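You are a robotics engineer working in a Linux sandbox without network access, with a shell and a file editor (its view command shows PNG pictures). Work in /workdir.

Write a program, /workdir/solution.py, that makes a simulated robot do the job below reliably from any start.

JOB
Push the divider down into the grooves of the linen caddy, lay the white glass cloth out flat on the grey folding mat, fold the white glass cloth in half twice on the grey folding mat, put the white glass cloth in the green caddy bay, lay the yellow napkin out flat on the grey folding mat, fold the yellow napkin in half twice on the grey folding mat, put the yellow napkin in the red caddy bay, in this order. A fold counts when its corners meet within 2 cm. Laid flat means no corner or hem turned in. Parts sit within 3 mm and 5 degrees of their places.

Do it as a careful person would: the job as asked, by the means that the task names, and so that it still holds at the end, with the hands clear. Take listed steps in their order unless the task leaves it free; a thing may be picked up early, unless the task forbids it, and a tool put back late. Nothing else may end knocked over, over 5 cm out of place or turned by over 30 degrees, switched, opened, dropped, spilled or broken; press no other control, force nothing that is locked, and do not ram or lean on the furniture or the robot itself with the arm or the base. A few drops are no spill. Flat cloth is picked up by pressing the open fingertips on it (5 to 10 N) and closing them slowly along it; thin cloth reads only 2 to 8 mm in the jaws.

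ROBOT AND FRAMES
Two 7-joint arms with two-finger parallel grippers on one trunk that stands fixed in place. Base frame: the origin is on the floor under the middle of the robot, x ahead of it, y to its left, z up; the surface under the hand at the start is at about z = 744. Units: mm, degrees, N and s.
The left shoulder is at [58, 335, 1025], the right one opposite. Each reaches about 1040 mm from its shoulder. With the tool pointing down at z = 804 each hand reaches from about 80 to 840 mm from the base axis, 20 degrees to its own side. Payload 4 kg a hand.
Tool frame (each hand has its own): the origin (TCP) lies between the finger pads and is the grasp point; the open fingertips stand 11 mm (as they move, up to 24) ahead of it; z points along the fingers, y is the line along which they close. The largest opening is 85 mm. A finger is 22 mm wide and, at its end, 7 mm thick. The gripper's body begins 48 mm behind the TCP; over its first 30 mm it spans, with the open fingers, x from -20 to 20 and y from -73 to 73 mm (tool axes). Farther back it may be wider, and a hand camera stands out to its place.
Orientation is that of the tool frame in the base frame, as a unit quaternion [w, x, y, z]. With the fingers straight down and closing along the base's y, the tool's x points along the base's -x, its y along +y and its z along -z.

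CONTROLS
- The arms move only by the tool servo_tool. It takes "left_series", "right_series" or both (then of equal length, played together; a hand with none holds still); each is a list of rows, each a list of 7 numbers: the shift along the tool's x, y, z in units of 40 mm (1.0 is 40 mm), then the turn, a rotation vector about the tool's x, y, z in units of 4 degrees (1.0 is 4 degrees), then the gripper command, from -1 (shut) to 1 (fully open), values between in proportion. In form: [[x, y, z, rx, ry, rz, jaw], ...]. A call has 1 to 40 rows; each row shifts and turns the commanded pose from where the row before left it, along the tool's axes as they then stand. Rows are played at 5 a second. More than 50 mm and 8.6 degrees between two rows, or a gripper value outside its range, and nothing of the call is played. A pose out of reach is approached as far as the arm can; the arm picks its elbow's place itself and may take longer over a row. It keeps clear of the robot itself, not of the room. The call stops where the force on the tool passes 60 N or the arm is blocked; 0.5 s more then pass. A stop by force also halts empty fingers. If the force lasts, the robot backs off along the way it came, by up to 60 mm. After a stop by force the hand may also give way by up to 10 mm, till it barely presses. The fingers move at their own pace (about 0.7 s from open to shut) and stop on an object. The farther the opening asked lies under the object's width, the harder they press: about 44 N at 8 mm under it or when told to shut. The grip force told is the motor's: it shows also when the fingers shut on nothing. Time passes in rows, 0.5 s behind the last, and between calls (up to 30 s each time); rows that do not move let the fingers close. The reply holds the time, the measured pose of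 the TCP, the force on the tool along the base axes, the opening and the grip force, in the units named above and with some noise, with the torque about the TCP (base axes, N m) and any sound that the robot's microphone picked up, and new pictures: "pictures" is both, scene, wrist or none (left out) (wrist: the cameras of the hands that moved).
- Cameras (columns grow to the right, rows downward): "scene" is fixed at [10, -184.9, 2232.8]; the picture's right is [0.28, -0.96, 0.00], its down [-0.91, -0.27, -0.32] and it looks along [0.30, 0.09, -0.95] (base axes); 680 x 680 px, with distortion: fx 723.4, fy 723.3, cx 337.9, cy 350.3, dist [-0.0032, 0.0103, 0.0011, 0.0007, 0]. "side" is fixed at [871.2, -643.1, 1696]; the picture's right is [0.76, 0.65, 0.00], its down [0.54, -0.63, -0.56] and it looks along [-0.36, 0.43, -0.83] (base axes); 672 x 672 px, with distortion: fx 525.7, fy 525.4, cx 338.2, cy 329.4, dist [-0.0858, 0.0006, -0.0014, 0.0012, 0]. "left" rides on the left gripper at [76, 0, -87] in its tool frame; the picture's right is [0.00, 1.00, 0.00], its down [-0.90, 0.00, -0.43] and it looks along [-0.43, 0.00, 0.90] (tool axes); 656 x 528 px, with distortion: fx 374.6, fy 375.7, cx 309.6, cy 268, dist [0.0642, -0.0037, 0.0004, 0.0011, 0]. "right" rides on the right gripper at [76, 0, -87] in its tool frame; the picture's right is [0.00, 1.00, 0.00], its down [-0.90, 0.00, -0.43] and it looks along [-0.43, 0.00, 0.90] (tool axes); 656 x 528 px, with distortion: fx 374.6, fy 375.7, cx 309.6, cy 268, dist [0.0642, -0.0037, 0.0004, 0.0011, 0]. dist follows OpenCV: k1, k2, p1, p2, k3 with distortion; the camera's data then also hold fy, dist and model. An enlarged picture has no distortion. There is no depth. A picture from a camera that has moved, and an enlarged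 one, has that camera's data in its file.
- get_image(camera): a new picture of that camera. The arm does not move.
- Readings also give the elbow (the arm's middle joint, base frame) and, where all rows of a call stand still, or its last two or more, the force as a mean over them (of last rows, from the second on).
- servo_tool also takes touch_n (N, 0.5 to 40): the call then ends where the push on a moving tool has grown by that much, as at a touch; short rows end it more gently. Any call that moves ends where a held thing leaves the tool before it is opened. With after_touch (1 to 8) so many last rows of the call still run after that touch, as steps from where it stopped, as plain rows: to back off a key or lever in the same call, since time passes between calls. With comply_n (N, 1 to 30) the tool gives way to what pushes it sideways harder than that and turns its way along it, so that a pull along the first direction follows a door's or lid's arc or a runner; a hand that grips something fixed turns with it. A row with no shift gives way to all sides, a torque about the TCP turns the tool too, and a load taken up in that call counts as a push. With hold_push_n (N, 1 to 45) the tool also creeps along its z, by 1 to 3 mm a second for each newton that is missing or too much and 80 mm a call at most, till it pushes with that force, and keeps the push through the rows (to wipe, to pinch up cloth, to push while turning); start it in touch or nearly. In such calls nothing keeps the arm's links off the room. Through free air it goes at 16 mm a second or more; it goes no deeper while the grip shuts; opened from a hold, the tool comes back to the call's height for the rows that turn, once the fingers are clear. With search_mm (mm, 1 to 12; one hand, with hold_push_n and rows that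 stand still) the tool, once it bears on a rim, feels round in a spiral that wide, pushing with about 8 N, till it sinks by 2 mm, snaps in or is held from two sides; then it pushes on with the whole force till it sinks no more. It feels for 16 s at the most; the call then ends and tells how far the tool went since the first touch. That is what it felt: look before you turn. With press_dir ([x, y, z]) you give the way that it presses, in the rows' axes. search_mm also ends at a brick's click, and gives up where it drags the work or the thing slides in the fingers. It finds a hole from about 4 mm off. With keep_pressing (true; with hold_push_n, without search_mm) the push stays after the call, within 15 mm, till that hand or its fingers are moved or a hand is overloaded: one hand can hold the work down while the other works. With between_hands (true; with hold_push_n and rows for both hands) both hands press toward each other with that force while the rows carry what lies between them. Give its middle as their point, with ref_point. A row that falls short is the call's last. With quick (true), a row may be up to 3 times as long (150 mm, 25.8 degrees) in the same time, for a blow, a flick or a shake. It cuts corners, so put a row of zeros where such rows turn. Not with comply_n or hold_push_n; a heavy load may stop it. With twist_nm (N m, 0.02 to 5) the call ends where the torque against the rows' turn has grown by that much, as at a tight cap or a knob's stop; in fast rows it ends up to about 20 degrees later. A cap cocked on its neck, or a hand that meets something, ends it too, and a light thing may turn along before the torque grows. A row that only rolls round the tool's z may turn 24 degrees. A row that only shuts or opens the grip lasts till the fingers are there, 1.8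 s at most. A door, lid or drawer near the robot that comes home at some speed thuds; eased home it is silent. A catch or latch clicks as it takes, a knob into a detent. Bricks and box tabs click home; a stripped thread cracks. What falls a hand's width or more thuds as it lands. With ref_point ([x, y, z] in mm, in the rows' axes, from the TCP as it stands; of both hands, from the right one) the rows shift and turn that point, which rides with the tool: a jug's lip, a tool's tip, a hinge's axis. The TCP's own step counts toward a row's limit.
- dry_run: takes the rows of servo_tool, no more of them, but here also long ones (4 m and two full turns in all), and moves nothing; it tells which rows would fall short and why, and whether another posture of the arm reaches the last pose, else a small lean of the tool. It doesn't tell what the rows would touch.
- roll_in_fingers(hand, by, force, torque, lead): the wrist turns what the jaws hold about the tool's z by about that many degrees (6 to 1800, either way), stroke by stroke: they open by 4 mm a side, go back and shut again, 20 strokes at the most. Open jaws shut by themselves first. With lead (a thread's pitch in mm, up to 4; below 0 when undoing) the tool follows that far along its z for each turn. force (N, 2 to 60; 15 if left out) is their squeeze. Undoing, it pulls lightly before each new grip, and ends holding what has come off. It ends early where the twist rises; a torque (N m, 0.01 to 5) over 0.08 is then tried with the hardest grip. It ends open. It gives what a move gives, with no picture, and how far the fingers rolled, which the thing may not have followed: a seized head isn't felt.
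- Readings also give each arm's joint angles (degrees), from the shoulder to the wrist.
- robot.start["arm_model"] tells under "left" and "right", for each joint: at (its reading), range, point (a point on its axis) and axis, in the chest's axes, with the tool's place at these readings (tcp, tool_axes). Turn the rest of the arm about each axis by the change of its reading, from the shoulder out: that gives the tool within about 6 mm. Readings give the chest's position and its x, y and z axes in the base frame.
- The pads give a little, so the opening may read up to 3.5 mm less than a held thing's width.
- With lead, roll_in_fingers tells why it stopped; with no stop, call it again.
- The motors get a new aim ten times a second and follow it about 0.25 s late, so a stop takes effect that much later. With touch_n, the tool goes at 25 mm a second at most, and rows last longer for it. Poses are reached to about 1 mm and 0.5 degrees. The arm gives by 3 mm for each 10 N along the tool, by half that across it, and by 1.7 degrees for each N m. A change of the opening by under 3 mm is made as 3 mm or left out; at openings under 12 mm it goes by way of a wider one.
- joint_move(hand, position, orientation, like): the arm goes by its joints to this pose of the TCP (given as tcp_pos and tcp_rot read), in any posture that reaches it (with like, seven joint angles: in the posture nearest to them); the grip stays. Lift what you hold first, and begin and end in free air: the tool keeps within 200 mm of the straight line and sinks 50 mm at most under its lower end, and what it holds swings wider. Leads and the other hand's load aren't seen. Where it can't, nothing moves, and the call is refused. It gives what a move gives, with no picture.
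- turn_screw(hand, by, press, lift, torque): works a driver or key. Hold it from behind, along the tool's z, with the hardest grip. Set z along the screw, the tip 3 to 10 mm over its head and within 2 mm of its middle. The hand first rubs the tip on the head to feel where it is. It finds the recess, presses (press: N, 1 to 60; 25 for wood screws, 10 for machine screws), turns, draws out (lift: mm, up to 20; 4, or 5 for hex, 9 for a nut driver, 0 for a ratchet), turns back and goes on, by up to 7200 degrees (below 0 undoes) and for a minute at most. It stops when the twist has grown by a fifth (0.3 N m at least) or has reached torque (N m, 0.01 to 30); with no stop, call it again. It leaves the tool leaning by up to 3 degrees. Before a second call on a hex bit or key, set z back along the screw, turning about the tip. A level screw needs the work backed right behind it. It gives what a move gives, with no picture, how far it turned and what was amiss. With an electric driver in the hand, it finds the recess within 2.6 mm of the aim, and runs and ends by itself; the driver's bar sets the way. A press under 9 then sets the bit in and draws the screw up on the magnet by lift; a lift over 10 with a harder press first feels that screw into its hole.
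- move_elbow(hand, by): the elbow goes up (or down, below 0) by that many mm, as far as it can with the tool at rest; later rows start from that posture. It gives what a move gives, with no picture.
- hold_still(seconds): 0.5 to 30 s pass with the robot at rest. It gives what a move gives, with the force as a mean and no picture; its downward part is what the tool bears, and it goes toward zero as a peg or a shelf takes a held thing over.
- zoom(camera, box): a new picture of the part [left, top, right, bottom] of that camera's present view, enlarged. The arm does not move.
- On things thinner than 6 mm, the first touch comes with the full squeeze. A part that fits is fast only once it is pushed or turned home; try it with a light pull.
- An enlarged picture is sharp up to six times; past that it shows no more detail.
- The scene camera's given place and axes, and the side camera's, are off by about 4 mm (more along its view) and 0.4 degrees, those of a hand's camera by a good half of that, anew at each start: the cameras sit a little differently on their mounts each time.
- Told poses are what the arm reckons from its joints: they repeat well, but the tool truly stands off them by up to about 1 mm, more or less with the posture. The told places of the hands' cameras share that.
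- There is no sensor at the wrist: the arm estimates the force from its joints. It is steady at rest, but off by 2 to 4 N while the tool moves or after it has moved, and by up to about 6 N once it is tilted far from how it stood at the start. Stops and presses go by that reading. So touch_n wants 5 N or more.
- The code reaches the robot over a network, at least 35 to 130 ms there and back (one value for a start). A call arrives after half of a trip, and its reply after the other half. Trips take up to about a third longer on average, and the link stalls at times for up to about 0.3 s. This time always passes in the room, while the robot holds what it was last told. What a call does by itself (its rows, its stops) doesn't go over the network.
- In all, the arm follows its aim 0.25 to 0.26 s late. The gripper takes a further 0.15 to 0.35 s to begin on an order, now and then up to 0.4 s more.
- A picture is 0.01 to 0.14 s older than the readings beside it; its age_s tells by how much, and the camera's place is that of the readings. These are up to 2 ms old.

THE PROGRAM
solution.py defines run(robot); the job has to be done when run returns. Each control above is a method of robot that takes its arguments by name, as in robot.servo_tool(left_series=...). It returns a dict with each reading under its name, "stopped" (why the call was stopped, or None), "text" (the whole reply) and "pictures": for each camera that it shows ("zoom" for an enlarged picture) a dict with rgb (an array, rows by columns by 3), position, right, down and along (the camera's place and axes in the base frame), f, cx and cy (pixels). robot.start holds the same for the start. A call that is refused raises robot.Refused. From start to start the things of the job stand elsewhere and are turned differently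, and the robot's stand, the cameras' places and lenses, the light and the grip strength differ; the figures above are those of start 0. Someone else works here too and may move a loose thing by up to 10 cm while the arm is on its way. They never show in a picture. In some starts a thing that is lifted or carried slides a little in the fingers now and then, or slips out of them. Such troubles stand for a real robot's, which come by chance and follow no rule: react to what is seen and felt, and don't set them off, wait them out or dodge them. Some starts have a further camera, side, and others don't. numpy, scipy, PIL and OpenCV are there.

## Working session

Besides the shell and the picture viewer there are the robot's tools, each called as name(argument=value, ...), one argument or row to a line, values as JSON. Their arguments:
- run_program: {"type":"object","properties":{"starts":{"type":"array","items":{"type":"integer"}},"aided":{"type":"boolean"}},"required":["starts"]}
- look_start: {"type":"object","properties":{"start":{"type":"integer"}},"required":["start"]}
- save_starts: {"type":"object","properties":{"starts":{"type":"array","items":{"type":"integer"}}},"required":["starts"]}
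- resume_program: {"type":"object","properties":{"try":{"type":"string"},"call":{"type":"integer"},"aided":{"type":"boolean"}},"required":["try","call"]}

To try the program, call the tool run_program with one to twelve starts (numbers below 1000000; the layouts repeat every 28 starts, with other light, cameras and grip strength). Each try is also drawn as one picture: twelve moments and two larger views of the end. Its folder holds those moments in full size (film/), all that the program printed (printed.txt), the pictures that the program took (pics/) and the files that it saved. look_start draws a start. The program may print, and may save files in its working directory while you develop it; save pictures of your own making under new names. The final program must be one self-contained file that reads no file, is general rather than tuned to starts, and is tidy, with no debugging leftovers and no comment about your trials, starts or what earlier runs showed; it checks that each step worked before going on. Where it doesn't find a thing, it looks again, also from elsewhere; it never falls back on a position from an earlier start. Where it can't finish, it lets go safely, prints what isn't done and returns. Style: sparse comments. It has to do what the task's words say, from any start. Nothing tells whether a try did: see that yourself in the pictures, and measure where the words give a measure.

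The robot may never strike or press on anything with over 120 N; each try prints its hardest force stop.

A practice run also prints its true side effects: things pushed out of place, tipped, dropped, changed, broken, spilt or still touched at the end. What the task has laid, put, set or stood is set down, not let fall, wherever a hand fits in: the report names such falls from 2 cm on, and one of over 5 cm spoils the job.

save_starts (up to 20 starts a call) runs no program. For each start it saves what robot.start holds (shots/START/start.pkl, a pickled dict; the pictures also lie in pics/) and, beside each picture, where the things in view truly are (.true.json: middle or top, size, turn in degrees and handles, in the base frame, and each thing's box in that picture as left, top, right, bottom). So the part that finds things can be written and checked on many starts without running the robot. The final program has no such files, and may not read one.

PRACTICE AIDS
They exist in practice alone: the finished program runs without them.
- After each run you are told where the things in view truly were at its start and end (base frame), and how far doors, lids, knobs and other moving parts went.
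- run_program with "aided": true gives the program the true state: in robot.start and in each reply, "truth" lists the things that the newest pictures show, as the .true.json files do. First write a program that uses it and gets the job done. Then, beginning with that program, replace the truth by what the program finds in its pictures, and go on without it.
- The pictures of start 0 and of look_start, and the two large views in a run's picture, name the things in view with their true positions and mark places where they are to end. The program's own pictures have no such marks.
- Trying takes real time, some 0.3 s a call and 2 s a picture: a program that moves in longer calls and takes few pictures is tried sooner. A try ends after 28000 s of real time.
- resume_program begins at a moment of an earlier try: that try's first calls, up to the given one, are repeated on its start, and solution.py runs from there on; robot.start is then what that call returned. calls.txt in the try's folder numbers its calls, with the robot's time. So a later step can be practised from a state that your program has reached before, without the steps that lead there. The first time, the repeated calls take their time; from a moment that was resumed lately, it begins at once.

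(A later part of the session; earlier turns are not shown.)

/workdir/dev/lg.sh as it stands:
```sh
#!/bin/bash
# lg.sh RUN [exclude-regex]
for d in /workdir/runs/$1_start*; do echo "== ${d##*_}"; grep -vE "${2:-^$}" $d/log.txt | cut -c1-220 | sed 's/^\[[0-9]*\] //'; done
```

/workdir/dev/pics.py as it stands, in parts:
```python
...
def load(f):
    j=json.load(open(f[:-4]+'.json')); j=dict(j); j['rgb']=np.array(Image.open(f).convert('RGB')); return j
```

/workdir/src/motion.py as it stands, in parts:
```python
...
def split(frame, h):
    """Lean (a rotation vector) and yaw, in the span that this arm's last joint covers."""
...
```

```bash
cd /workdir; dev/lg.sh 046 '  err|  hang|np.False|^mat|  down|^caddy|see gap|drag ' | sed -E 's/err \(.*//; s/ t [0-9]+ ?$//; s/^white/w/; s/^yellow/y/' | cut -c1-130
```

```text
== start12
mat [535, -45, 744] [535.0, -45.0, 744.0] edge -202.0 43.6 [-1.6 -0.6 -0.6 -0.1  0.3 -0. ]
w see [[-228, 549, -12], [-171, 194, 1], [107, 230, -1], [47, 587, -3]] 747.0 1.0 
w see [[-197, 554, -3], [-178, 244, -3], [87, 216, -2], [79, 571, -3]] 770.0 0.95 
  pinch [(4.0, 5.9, 742), (2.8, 7.8, 742)]
w see [[-151, 154, 1], [-145, -182, 1], [127, -191, 1], [122, 169, 1]] 753.0 0.99 
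flat? [339, 275, 362, 275] 0.978 [105, 105, 96, 98]
  pinch [(2.8, 7.1, 745), (2.8, 8.7, 746)]
w see [[-124, 173, 1], [-123, -179, 1], [147, -179, 1], [145, 165, 1]] 754.0 1.0 
flat? [354, 273, 345, 271] 0.974 [102, 101, 101, 106]
  pinch [(2.8, 7.9, 745), (2.8, 5.3, 746)]
w spots gapL [-4, 6] gapR [3, 16] len 348 357 [[-48, -182, 1], [-114, 169, 1]] 762.0 0.54 t 194 [[116, 2], [-19, 2]]
  pinch [(4.0, 9.3, 746), (2.4, 9.9, 746)]
w see a [2, -15, 5, 8] b [-6, -6, 10, 1] SPREAD 25 at [-98, 88, 2] 781.0 0.28
  slide [0, 5] moved [[-1, 4], [0, 3], [1, 3], [0, 1]]
w see a [1, -15, 6, 7] b [-4, -8, 10, 2] SPREAD 27 at [-101, 88, 2] 779.0 0.28
  slide [-19, 0] moved [[-17, 5], [-3, 1], [-1, 0], [0, 0]]
w see a [-11, -9, 10, 10] b [-1, -9, 9, 1] SPREAD 26 at [-101, 82, 4] 777.0 0.28
caddy 330 [591, -419, 747] ([592, -418, 747], 89) [592.0, -418.0, 761.0]
  pinch [(6.4, 8.1, 748)]
w gripped a [-9, -11, 10, 10] b [4, -11, 7, 0] SPREAD 28 at [-103, 76, 3] 777.0 0.27
w gate a [-13, -12, 14, 12] b [9, -8, 3, -4] SPREAD 28 at [-98, -74, 2] 819.0 0.25
w down a [-29, -16, 23, 22] b [28, -4, -8, -15] SPREAD 67 at [-102, -288, 6] 780.0 0.27
w see a [-34, -15, 25, 25] b [22, -7, -4, -10] SPREAD 67 at [-102, -287, 6] 780.0 0.27
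y see [[133, 568, -3], [7, 293, -3], [280, 161, -3], [406, 436, -2]] 746.0 1.0 
y see [[-73, 606, -3], [-184, 325, -3], [97, 210, 2], [207, 489, -2]] 746.0 1.0 
  pinch [(2.8, 3.2, 741), (3.2, 2.7, 741)]
y see [[-156, 150, 1], [-163, -145, 2], [137, -162, 1], [144, 138, 2]] 750.0 1.0 
flat? [293, 299, 298, 297] 0.959 [92, 92, 95, 92]
  pinch [(2.4, 8.6, 745), (3.2, 3.6, 745)]
y spots gapL [5, 1] gapR [3, 13] len 291 303 [[-55, -162, 1], [-129, 132, 1]] 758.0 0.53 t 428 [[128, 4], [-10, 4]]
  pinch [(2.0, 5.2, 746), (2.0, 6.3, 745)]
y see a [2, -3, -1, 2] b [7, -2, -7, 3] SPREAD 14 at [-111, 68, 1] 764.0 0.27
  slide [0, -10] moved [[10, -11], [3, -5], [1, 0], [0, 0]]
y see a [8, -6, -3, 1] b [0, 2, -3, 2] SPREAD 14 at [-108, 72, 2] 762.0 0.27
  slide [-17, 0] moved [[-10, 6], [0, 0], [0, 0], [0, 0]]
y see a [1, -4, -1, 4] b [4, 0, -5, 0] SPREAD 9 at [-109, 69, 2] 767.0 0.26
caddy 330 [592, -423, 747] ([592, -419, 747], 89) [592.0, -418.0, 761.0]
  pinch [(6.4, 15.4, 747)]
y gripped a [-22, 5, 7, 10] b [16, -3, -9, -4] SPREAD 39 at [-110, 60, 1] 775.0 0.25
y gate a [-49, 10, 18, 21] b [-11, 4, 2, 5] SPREAD 72 at [39, -177, 2] 820.0 0.22
y down a [-34, 1, 14, 19] b [19, 1, -10, -10] SPREAD 61 at [92, -312, 4] 779.0 0.27
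y see a [-39, 1, 16, 22] b [7, 2, -5, -3] SPREAD 62 at [94, -315, 4] 772.0 0.28
== start14
mat [586, -145, 744] [585.0, -145.0, 744.0] edge -206.0 42.4 [-2.5 -2.3 -1.2 -0.2  0.1  0. ]
w see [[-207, 558, -3], [-204, 197, -3], [76, 191, 2], [73, 552, -2]] 746.0 1.0 
w see [[-176, 561, -3], [-184, 251, -3], [66, 181, 2], [93, 540, -2]] 768.0 0.92 
  pinch [(3.1, 9.7, 742), (2.7, 13.7, 742)]
w see [[-154, 155, 1], [-144, -182, 1], [132, -190, 1], [119, 171, 1]] 753.0 1.0 
flat? [340, 279, 364, 276] 0.987 [110, 101, 97, 97]
  pinch [(2.7, 8.1, 746), (2.7, 9.5, 746)]
w see [[-128, 177, 1], [-128, -175, 1], [145, -183, 1], [146, 173, 1]] 751.0 1.0 
flat? [355, 277, 359, 278] 0.998 [105, 102, 102, 95]
  pinch [(3.1, 5.5, 746), (2.7, 13.2, 746)]
w spots gapL [2, 5] gapR [4, 12] len 350 358 [[-69, -173, 1], [-152, 175, 1]] 760.0 0.53 t 187 [[119, 3], [-14, 3]]
  pinch [(2.3, 4.7, 746), (2.1, 32.8, 746)]
w see a [0, -4, 1, 3] b [6, 0, -3, -2] SPREAD 9 at [-135, 110, 3] 767.0 0.27
caddy 330 [603, -519, 747] ([603, -518, 747], 91) [601.0, -518.0, 761.0]
  pinch [(4.8, 7.0, 747)]
w gripped a [-17, 2, 7, 8] b [15, -4, -6, -5] SPREAD 33 at [-137, 103, 4] 769.0 0.27
w gate a [-37, 9, 14, 15] b [41, -10, -15, -16] SPREAD 76 at [-137, -74, 3] 825.0 0.25
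w down a [-42, 7, 17, 17] b [43, -9, -15, -19] SPREAD 85 at [-148, -293, 8] 784.0 0.28
w see a [-43, 6, 17, 19] b [33, -7, -12, -15] SPREAD 79 at [-147, -289, 7] 781.0 0.29
y see [[6, 550, -3], [44, 250, -3], [346, 283, -3], [307, 583, -2]] 742.0 1.0 
y see [[-34, 541, -3], [-7, 240, -3], [296, 263, -3], [269, 563, -2]] 742.0 1.0 
  pinch [(3.6, 3.0, 741), (2.1, 32.4, 741)]
y see [[-161, 132, 1], [-159, -151, 1], [138, -164, 1], [136, 139, 2]] 752.0 1.0 
flat? [281, 296, 300, 296] 0.948 [89, 93, 97, 95]
  pinch [(2.7, 4.8, 745), (2.1, 32.7, 745)]
y spots gapL [6, 2] gapR [-1, 10] len 293 302 [[-70, -149, 1], [-150, 142, 1]] 759.0 0.53 t 376 [[128, 5], [-12, 4]]
  pinch [(3.1, 5.4, 746), (2.3, 4.4, 745)]
y see a [2, -1, 1, -2] b [1, -15, -4, 18] SPREAD 33 at [-143, 74, 1] 774.0 0.28
  slide [0, -17] moved [[19, -27], [20, -29], [7, -11], [0, 1]]
y see a [10, -12, -4, 6] b [-10, 3, 1, 6] SPREAD 26 at [-130, 89, 1] 772.0 0.27
  slide [0, 6] moved [[-1, 8], [-2, 6], [-1, 3], [0, -1]]
y see a [10, -12, -3, 5] b [-6, -2, 1, 8] SPREAD 22 at [-134, 87, 1] 771.0 0.28
  slide [-20, 0] moved [[-13, 2], [-4, 0], [-1, 0], [0, 1]]
y see a [2, -7, 0, 5] b [-5, -2, 0, 7] SPREAD 15 at [-133, 83, 2] 772.0 0.27
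caddy 330 [603, -518, 747] ([603, -518, 747], 91) [601.0, -518.0, 761.0]
  pinch [(1.7, 33.6, 746)]
y gripped a [-10, -3, 4, 8] b [-5, -3, 0, 8] SPREAD 22 at [-133, 79, 2] 778.0 0.26
y gate a [-20, 1, 8, 10] b [-8, -3, 1, 10] SPREAD 35 at [8, -152, 2] 823.0 0.22
y down a [-21, -7, 11, 17] b [12, -2, -9, -1] SPREAD 40 at [51, -305, 4] 780.0 0.27
y see a [-20, -7, 12, 16] b [9, -4, -7, 2] SPREAD 37 at [51, -304, 5] 773.0 0.28
== start16
mat [486, 5, 744] [485.0, 5.0, 744.0] edge -204.0 47.6 [ 0.4  0.8 -3.8  0.1 -0.1  0. ]
w see [[-165, 609, -3], [-185, 249, -3], [94, 224, -1], [114, 585, -3]] 743.0 1.0 
  pinch [(2.7, 12.7, 742), (4.2, 3.7, 742)]
w see [[-150, 163, 1], [-145, -182, 1], [125, -200, 1], [126, 160, 1]] 753.0 1.0 
flat? [348, 274, 361, 276] 0.984 [95, 100, 98, 98]
  pinch [(3.0, 4.2, 746), (2.7, 12.3, 746)]
w spots gapL [5, 8] gapR [4, 14] len 353 358 [[-33, -195, 1], [-119, 153, 1]] 761.0 0.53 t 136 [[118, 3], [-14, 4]]
  pinch [(2.3, 4.5, 746), (2.3, 11.4, 746)]
w see a [8, -9, -1, 2] b [7, -1, -5, -1] SPREAD 19 at [-92, 44, 2] 767.0 0.27
  slide [0, -7] moved [[3, -7], [1, -1], [0, 0], [0, 0]]
w see a [10, -10, -2, 1] b [2, 1, -3, 0] SPREAD 20 at [-91, 45, 2] 768.0 0.27
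  slide [-20, 0] moved [[-13, 4], [-7, 0], [-3, 0], [1, 0]]
w see a [2, -3, 1, 0] b [6, 0, -4, -1] SPREAD 10 at [-90, 39, 3] 766.0 0.27
  slide [0, -5] moved [[6, -2], [1, 0], [0, 0], [-1, 0]]
w see a [7, -6, 0, -1] b [4, 1, -4, -1] SPREAD 13 at [-90, 41, 3] 764.0 0.27
caddy 330 [525, -385, 747] ([525, -381, 747], 85) [524.0, -381.0, 761.0]
  pinch [(5.3, 8.1, 749)]
w gripped a [-18, 3, 8, 8] b [17, -2, -8, -7] SPREAD 36 at [-91, 32, 3] 785.0 0.26
w gate a [-16, 5, 6, 5] b [29, -4, -11, -14] SPREAD 48 at [-75, -73, 3] 822.0 0.24
w down a [-24, 5, 9, 9] b [37, -5, -14, -18] SPREAD 64 at [-112, -291, 6] 791.0 0.27
w see a [-28, 5, 11, 13] b [27, -4, -10, -14] SPREAD 58 at [-112, -289, 5] 774.0 0.28
y see [[83, 548, -3], [5, 255, -3], [296, 171, -3], [375, 463, -2]] 746.0 1.0 
y see [[-58, 553, -3], [-117, 257, -3], [180, 195, 4], [237, 488, -2]] 748.0 1.0 
  pinch [(2.7, 3.9, 741), (2.7, 3.0, 741)]
y see [[-160, 131, 1], [-160, -153, 1], [135, -166, 1], [137, 136, 1]] 754.0 1.0 
flat? [283, 293, 300, 294] 0.943 [92, 97, 98, 95]
  pinch [(3.0, 3.0, 745), (1.9, 30.6, 745)]
y spots gapL [7, 0] gapR [0, 9] len 293 302 [[-53, -165, 1], [-119, 130, 1]] 760.0 0.53 t 368 [[129, 4], [-11, 6]]
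  pinch [(4.6, 8.3, 746), (1.9, 9.7, 745)]
y see a [13, -18, 0, 5] b [5, -10, -7, 12] SPREAD 34 at [-87, 48, 1] 780.0 0.28
  slide [0, -16] moved [[11, -13], [9, -15], [0, 0], [0, 0]]
y see a [19, -23, -5, 9] b [-1, -3, 0, 4] SPREAD 42 at [-82, 55, 1] 781.0 0.27
  slide [-20, 0] moved [[-12, 7], [0, 0], [0, 0], [0, 0]]
y see a [10, -20, -2, 12] b [4, -5, -1, 3] SPREAD 33 at [-83, 52, 1] 781.0 0.27
  slide [0, -7] moved [[11, -7], [1, -2], [0, 0], [0, 0]]
y see a [18, -23, -5, 10] b [-1, -3, 1, 2] SPREAD 41 at [-81, 55, 1] 781.0 0.27
caddy 330 [525, -386, 747] ([525, -381, 747], 85) [524.0, -381.0, 761.0]
  pinch [(7.2, 16.9, 746)]
y gripped a [5, -17, -1, 13] b [13, -8, -3, -1] SPREAD 31 at [-86, 45, 1] 784.0 0.24
y gate a [-24, -10, 10, 24] b [4, -12, 0, 8] SPREAD 47 at [43, -193, 1] 822.0 0.22
y down a [-11, -40, 17, 34] b [23, 20, -19, -25] SPREAD 87 at [74, -325, 4] 782.0 0.27
y see a [-16, -45, 22, 40] b [20, 5, -12, -12] SPREAD 87 at [73, -325, 4] 776.0 0.29
== start18
mat [584, 5, 744] [585.0, 5.0, 744.0] edge -204.0 42.7 [-1.7  2.  -3.8  0.3  0.   0. ]
w see [[-141, 614, -3], [-229, 268, -28], [27, 181, 2], [126, 529, -3]] 747.0 1.0 
w see [[-151, 587, -3], [-195, 229, -3], [69, 182, 3], [125, 537, -3]] 757.0 1.0 
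  pinch [(3.2, 5.6, 742), (2.8, 6.5, 741)]
w see [[-149, 156, 1], [-143, -184, 1], [129, -194, 1], [123, 167, 1]] 754.0 1.0 
flat? [341, 275, 362, 275] 0.979 [101, 105, 97, 101]
  pinch [(3.2, 5.0, 746), (2.8, 10.4, 746)]
w spots gapL [-4, 5] gapR [2, 18] len 347 360 [[-52, -183, 1], [-121, 170, 1]] 763.0 0.54 t 141 [[117, 1], [-20, 1]]
  pinch [(3.5, 10.6, 747), (2.5, 7.8, 745)]
w see a [9, -34, 12, 13] b [3, -23, 7, 13] SPREAD 59 at [-79, 38, 2] 770.0 0.27
  slide [0, -15] moved [[8, -18], [10, -17], [8, -16], [3, -3]]
w see a [10, -38, 13, 16] b [-1, -12, 4, 9] SPREAD 58 at [-67, 47, 2] 769.0 0.28
  slide [0, -7] moved [[5, -7], [3, -7], [3, -5], [0, 0]]
w see a [12, -41, 13, 16] b [-3, -8, 4, 7] SPREAD 59 at [-63, 51, 2] 769.0 0.28
  slide [-20, 0] moved [[-13, -1], [-9, 0], [-10, 0], [-8, 0]]
w see a [9, -39, 13, 17] b [-4, -8, 5, 7] SPREAD 58 at [-61, 41, 3] 771.0 0.27
caddy 330 [623, -434, 747] ([625, -434, 747], 6) [624.0, -434.0, 761.0]
  pinch [(5.2, 30.9, 748)]
w gripped a [9, -40, 14, 17] b [-1, -9, 4, 6] SPREAD 59 at [-62, 41, 2] 773.0 0.26
w gate a [-7, -24, 14, 17] b [3, -14, 5, 7] SPREAD 46 at [-63, -56, 2] 820.0 0.26
w down a [-2, -27, 15, 14] b [10, 21, -17, -14] SPREAD 73 at [-26, -268, 28] 797.0 0.26
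w see a [-6, -31, 19, 18] b [9, 19, -15, -13] SPREAD 74 at [-26, -271, 26] 793.0 0.27
y see [[95, 516, -3], [30, 220, -2], [324, 148, -3], [390, 443, -2]] 746.0 1.0 
y see [[-119, 527, -3], [-161, 229, -3], [139, 182, 1], [180, 479, -2]] 746.0 1.0 
  pinch [(2.0, 41.9, 742), (2.5, 7.2, 741)]
y see [[-158, 129, 1], [-155, -152, 1], [142, -163, 1], [139, 139, 1]] 753.0 0.99 
flat? [279, 294, 300, 295] 0.94 [88, 97, 92, 92]
  pinch [(2.0, 41.6, 746), (2.0, 14.2, 745)]
y spots gapL [5, -1] gapR [-3, 11] len 291 303 [[-58, -160, 2], [-130, 134, 1]] 759.0 0.53 t 372 [[129, 4], [-12, 5]]
  pinch [(2.0, 12.9, 746), (1.5, 42.0, 745)]
y see a [3, -1, -2, 1] b [-17, -2, 13, 6] SPREAD 31 at [-97, 49, 2] 785.0 0.26
  slide [0, 14] moved [[-2, 14], [-2, 5], [0, 0], [0, 0]]
y see a [2, -1, -1, 0] b [-8, -6, 8, 6] SPREAD 17 at [-101, 47, 2] 784.0 0.27
caddy 330 [620, -435, 747] ([625, -435, 747], 6) [624.0, -434.0, 761.0]
  pinch [(2.0, 13.0, 746)]
y gripped a [-14, 6, 4, 4] b [-6, -5, 10, 1] SPREAD 25 at [-98, 41, 2] 781.0 0.24
y gate a [-18, 4, 9, 5] b [-7, 0, 13, -6] SPREAD 35 at [-53, -84, 4] 828.0 0.21
y down a [-13, -3, 10, 6] b [-9, -7, 20, -4] SPREAD 38 at [-5, -483, 8] 791.0 0.23
y see a [-11, -4, 7, 8] b [-11, -7, 22, -4] SPREAD 38 at [-6, -482, 7] 787.0 0.25
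== start3
mat [585, -97, 744] [585.0, -95.0, 744.0] edge -204.0 43.6 [ 1.  -0.9  0.5 -0.2 -0.  -0. ]
w see [[-203, 568, -3], [-177, 208, 3], [103, 220, 2], [77, 580, -3]] 748.0 1.0 
w see [[-166, 573, -3], [-187, 253, -3], [89, 214, 3], [82, 573, -3]] 768.0 0.93 
  pinch [(3.3, 9.2, 742), (2.6, 11.5, 742)]
w see [[-148, 161, 1], [-146, -181, 1], [129, -191, 2], [124, 170, 1]] 752.0 1.0 
flat? [345, 278, 364, 275] 0.992 [110, 107, 95, 99]
  pinch [(4.3, 4.4, 746), (2.6, 5.6, 746)]
w spots gapL [-5, 6] gapR [3, 17] len 349 360 [[-68, -167, 1], [-137, 186, 1]] 762.0 0.54 t 153 [[117, 4], [-19, 4]]
  pinch [(2.0, 35.9, 747), (2.3, 14.2, 746)]
w see a [-1, -21, 11, 12] b [-4, -3, 12, -6] SPREAD 36 at [-112, 106, 5] 786.0 0.26
w see a [-1, -21, 11, 12] b [-4, -3, 12, -6] SPREAD 36 at [-112, 106, 5] 786.0 0.26
  slide [0, 9] moved [[1, 9], [1, 8], [1, 5], [-7, 3]]
w see a [0, -27, 13, 14] b [-1, -6, 11, -4] SPREAD 43 at [-118, 104, 2] 789.0 0.27
  slide [-20, 0] moved [[-16, 2], [-3, 1], [-1, 0], [0, 0]]
w see a [-11, -22, 17, 16] b [0, -7, 11, -5] SPREAD 42 at [-117, 99, 4] 786.0 0.27
  slide [-14, 0] moved [[-13, 3], [-6, 1], [0, 0], [-1, 0]]
w see a [-18, -18, 22, 15] b [3, -8, 9, -5] SPREAD 43 at [-118, 94, 4] 787.0 0.27
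caddy 330 [620, -467, 747] ([621, -469, 747], 78) [620.0, -468.0, 761.0]
  pinch [(7.9, 18.9, 746)]
w gripped a [-18, -18, 20, 15] b [2, -8, 10, -4] SPREAD 42 at [-116, 90, 4] 788.0 0.26
w gate a [-25, -13, 20, 18] b [-3, -12, 16, 0] SPREAD 50 at [43, -149, 4] 814.0 0.24
w down a [-27, -5, 18, 13] b [22, -1, -4, -16] SPREAD 55 at [98, -292, 10] 791.0 0.28
w see a [-31, -4, 18, 18] b [11, -3, 3, -11] SPREAD 53 at [99, -291, 10] 789.0 0.29
y see [[3, 468, -3], [101, 183, 2], [390, 275, -3], [292, 561, -2]] 746.0 1.0 
y see [[-125, 518, -3], [-48, 228, -3], [247, 299, -3], [170, 590, -2]] 743.0 1.0 
  pinch [(2.3, 5.1, 741), (2.0, 35.8, 742)]
y see [[-155, 148, 3], [-153, -152, 2], [126, -152, 1], [130, 148, 1]] 773.0 0.93 
flat? [289, 279, 296, 285] 0.875 [64, 96, 101, 99]
  pinch [(2.3, 9.9, 745), (2.6, 4.7, 745)]
y see [[-130, 156, 6], [-138, -142, 1], [157, -154, 1], [162, 136, 1]] 752.0 0.99 
flat? [294, 293, 288, 291] 0.939 [71, 97, 101, 101]
  pinch [(3.6, 5.2, 745), (2.0, 10.3, 745)]
y spots gapL [11, 6] gapR [0, 8] len 296 298 [[-77, -139, 1], [-133, 154, 1]] 759.0 0.52 t 439 [[126, 7], [-14, 8]]
  pinch [(7.6, 19.0, 746), (1.7, 35.9, 745)]
y see a [5, -3, -2, -1] b [9, -15, 1, 5] SPREAD 25 at [-116, 85, 2] 771.0 0.26
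y see a [5, -3, -2, -1] b [9, -15, 1, 5] SPREAD 25 at [-116, 85, 2] 771.0 0.26
  slide [0, -14] moved [[5, -9], [4, -7], [1, -2], [0, 0]]
y see a [8, -5, -3, 1] b [4, -10, 4, 3] SPREAD 21 at [-112, 88, 2] 768.0 0.26
  slide [0, -7] moved [[5, -7], [3, -7], [3, -6], [0, 0]]
y see a [10, -8, -3, 1] b [2, -5, 3, 1] SPREAD 20 at [-108, 91, 3] 766.0 0.26
  slide [-20, 0] moved [[-14, 6], [-4, 0], [-3, 1], [0, 0]]
y see a [1, -3, -1, 2] b [6, -7, 2, -1] SPREAD 17 at [-108, 86, 4] 767.0 0.27
caddy 330 [621, -469, 747] ([620, -470, 747], 78) [620.0, -468.0, 761.0]
  pinch [(4.0, 6.5, 746)]
y gripped a [-20, 5, 7, 8] b [16, -11, -2, -4] SPREAD 37 at [-109, 77, 3] 783.0 0.26
y gate a [-36, 9, 13, 15] b [29, -13, -7, -9] SPREAD 64 at [-96, -94, 2] 822.0 0.23
y down a [-29, 1, 13, 15] b [43, -11, -15, -17] SPREAD 74 at [-115, -274, 5] 779.0 0.27
y see a [-40, 4, 17, 19] b [27, -11, -8, -8] SPREAD 69 at [-116, -278, 5] 774.0 0.28
== start6
mat [485, -96, 744] [485.0, -95.0, 744.0] edge -210.0 42.4 [ 0.5  0.3 -1.2  0.  -0.1  0. ]
w see [[-183, 529, -3], [-167, 168, 1], [114, 172, 2], [97, 533, -2]] 746.0 1.0 
w see [[-174, 542, -3], [-182, 235, -3], [78, 176, 1], [105, 534, -2]] 763.0 0.94 
  pinch [(4.8, 3.9, 742), (4.1, 6.1, 742)]
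w see [[-153, 152, 2], [-147, -179, 2], [131, -193, 1], [123, 168, 1]] 759.0 1.0 
flat? [333, 281, 362, 280] 0.966 [95, 102, 103, 102]
  pinch [(2.9, 8.7, 745), (4.8, 3.1, 746)]
w see [[-127, 177, 2], [-125, -176, 1], [146, -180, 1], [148, 161, 1]] 754.0 1.0 
flat? [355, 274, 344, 279] 0.976 [96, 113, 99, 104]
  pinch [(4.3, 5.1, 746), (2.4, 26.1, 746)]
w see [[-147, 155, 1], [-136, -146, 1], [126, -194, 1], [125, 163, 1]] 766.0 0.98 
flat? [314, 283, 359, 274] 0.964 [112, 82, 100, 103]
  pinch [(2.9, 8.8, 745), (3.1, 4.9, 746)]
w see [[-126, 173, 1], [-122, -176, 1], [144, -182, 1], [144, 162, 1]] 757.0 1.0 
flat? [353, 269, 347, 273] 0.976 [106, 118, 101, 105]
  pinch [(6.0, 4.1, 746), (2.9, 9.9, 746)]
w see [[-150, 156, 1], [-148, -183, 1], [124, -192, 1], [122, 163, 1]] 752.0 1.0 
flat? [342, 275, 356, 275] 0.986 [110, 99, 96, 109]
  pinch [(4.3, 3.3, 746), (3.1, 3.1, 746)]
w spots gapL [-1, 7] gapR [4, 16] len 347 357 [[-43, -180, 1], [-116, 169, 1]] 762.0 0.54 t 286 [[116, 2], [-19, 3]]
  pinch [(4.8, 16.6, 746), (2.9, 6.2, 746)]
w see a [16, -20, 3, 0] b [-20, 11, 9, 0] SPREAD 47 at [-81, 108, 2] 776.0 0.27
  slide [0, 22] moved [[-2, 23], [-2, 6], [0, 0], [-1, 1]]
w see a [15, -19, 5, 0] b [-4, 5, 1, -1] SPREAD 35 at [-89, 106, 2] 775.0 0.26
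  slide [0, 6] moved [[0, 5], [0, 3], [0, 1], [1, -1]]
w see a [15, -19, 5, -1] b [-1, 2, 0, 0] SPREAD 33 at [-91, 105, 2] 775.0 0.27
  slide [-20, 0] moved [[-17, 3], [-17, 2], [-17, 2], [-17, 1]]
w see a [15, -19, 5, -1] b [0, 1, 0, 0] SPREAD 34 at [-89, 88, 2] 774.0 0.26
caddy 330 [514, -533, 747] ([519, -533, 747], 7) [518.0, -532.0, 761.0]
  pinch [(7.7, 23.5, 747)]
w gripped a [11, -17, 6, 0] b [0, 0, 0, 0] SPREAD 29 at [-89, 87, 2] 775.0 0.24
w gate a [4, -12, 9, 0] b [0, 3, -2, -1] SPREAD 21 at [-68, -52, 2] 815.0 0.23
w down a [-1, -12, 11, 2] b [3, 2, -3, -1] SPREAD 24 at [-49, -261, 9] 777.0 0.26
w see a [1, -13, 11, 2] b [2, 1, -2, -1] SPREAD 25 at [-49, -261, 8] 774.0 0.26
y see [[72, 560, -3], [48, 259, -3], [350, 229, -3], [374, 531, -2]] 742.0 1.0 
  pinch [(2.9, 5.0, 741), (3.1, 4.3, 742)]
y see [[-162, 130, 1], [-160, -155, 1], [138, -166, 1], [137, 137, 1]] 752.0 1.0 
flat? [285, 295, 299, 296] 0.956 [88, 96, 102, 97]
  pinch [(2.9, 6.0, 745), (1.9, 9.5, 745)]
y spots gapL [4, 2] gapR [0, 11] len 292 302 [[-59, -161, 1], [-131, 132, 2]] 759.0 0.54 t 495 [[128, 5], [-12, 6]]
  pinch [(5.3, 4.1, 746), (1.7, 26.3, 745)]
y see a [1, -2, 2, -1] b [0, 3, 5, -9] SPREAD 15 at [-116, 66, 3] 769.0 0.27
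  slide [0, 8] moved [[-3, 8], [0, 0], [0, 0], [0, 0]]
y see a [-1, -1, 2, 0] b [6, 1, 3, -11] SPREAD 18 at [-117, 64, 2] 769.0 0.27
caddy 330 [514, -533, 747] ([519, -532, 747], 7) [518.0, -532.0, 761.0]
  pinch [(6.7, 9.5, 746)]
y gripped a [-16, 5, 7, 4] b [10, 0, 3, -13] SPREAD 31 at [-117, 58, 2] 782.0 0.25
y gate a [-39, 8, 16, 14] b [9, 1, 3, -12] SPREAD 58 at [-85, -97, 2] 824.0 0.22
y down a [-49, 5, 23, 22] b [23, 1, -4, -20] SPREAD 83 at [-33, -488, 5] 782.0 0.26
y see a [-47, 4, 24, 20] b [18, 0, -3, -15] SPREAD 75 at [-35, -490, 6] 779.0 0.28
```

```bash
cd /workdir
cat > dev/nf.py <<'E'
# prints run:start:index of the views around fold 2
import sys,glob,pickle
out=[]
for d in sorted(glob.glob(f'/workdir/runs/{sys.argv[1]}_start*')):
    N=[pickle.load(open(f,'rb')) for f in sorted(glob.glob(d+'/note*.pkl'))]; k=-1; ix=[]
    for i,n in enumerate(N):
        if 'view' in n: k+=1
        if n['tag']=='spots': ix+=[k+int(o) for o in sys.argv[2].split(',')]
    out.append(f"{sys.argv[1]}:{d.split('start')[1]}:"+','.join(map(str,ix)))
print(' '.join(out))
E
python3 dev/np.py 4 400 130 $(python3 dev/nf.py 046 1)
```

```text
(no output)
```

View /workdir/pics/m.png

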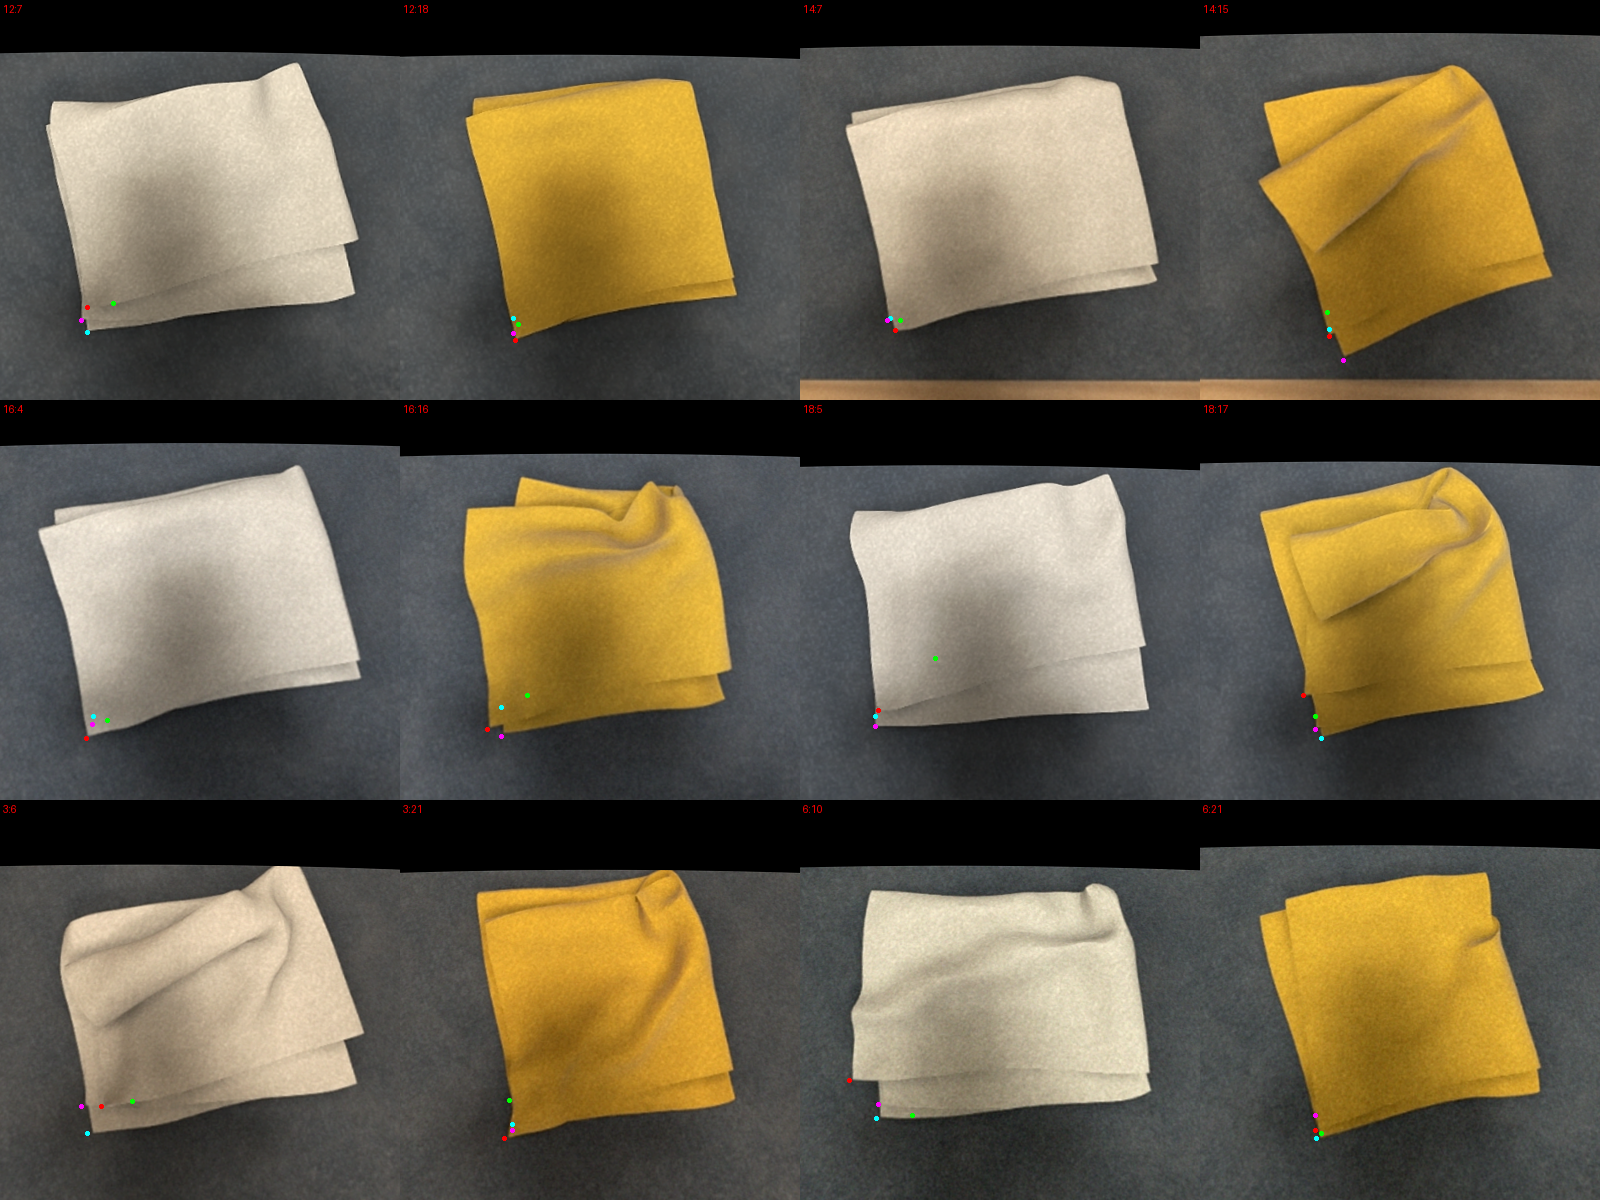

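```bash
cd /workdir && wc -l src/*.py
```

```text
  210 src/cloth.py
  193 src/divider.py
  279 src/motion.py
   51 src/room.py
  328 src/sight.py
 1061 total
```

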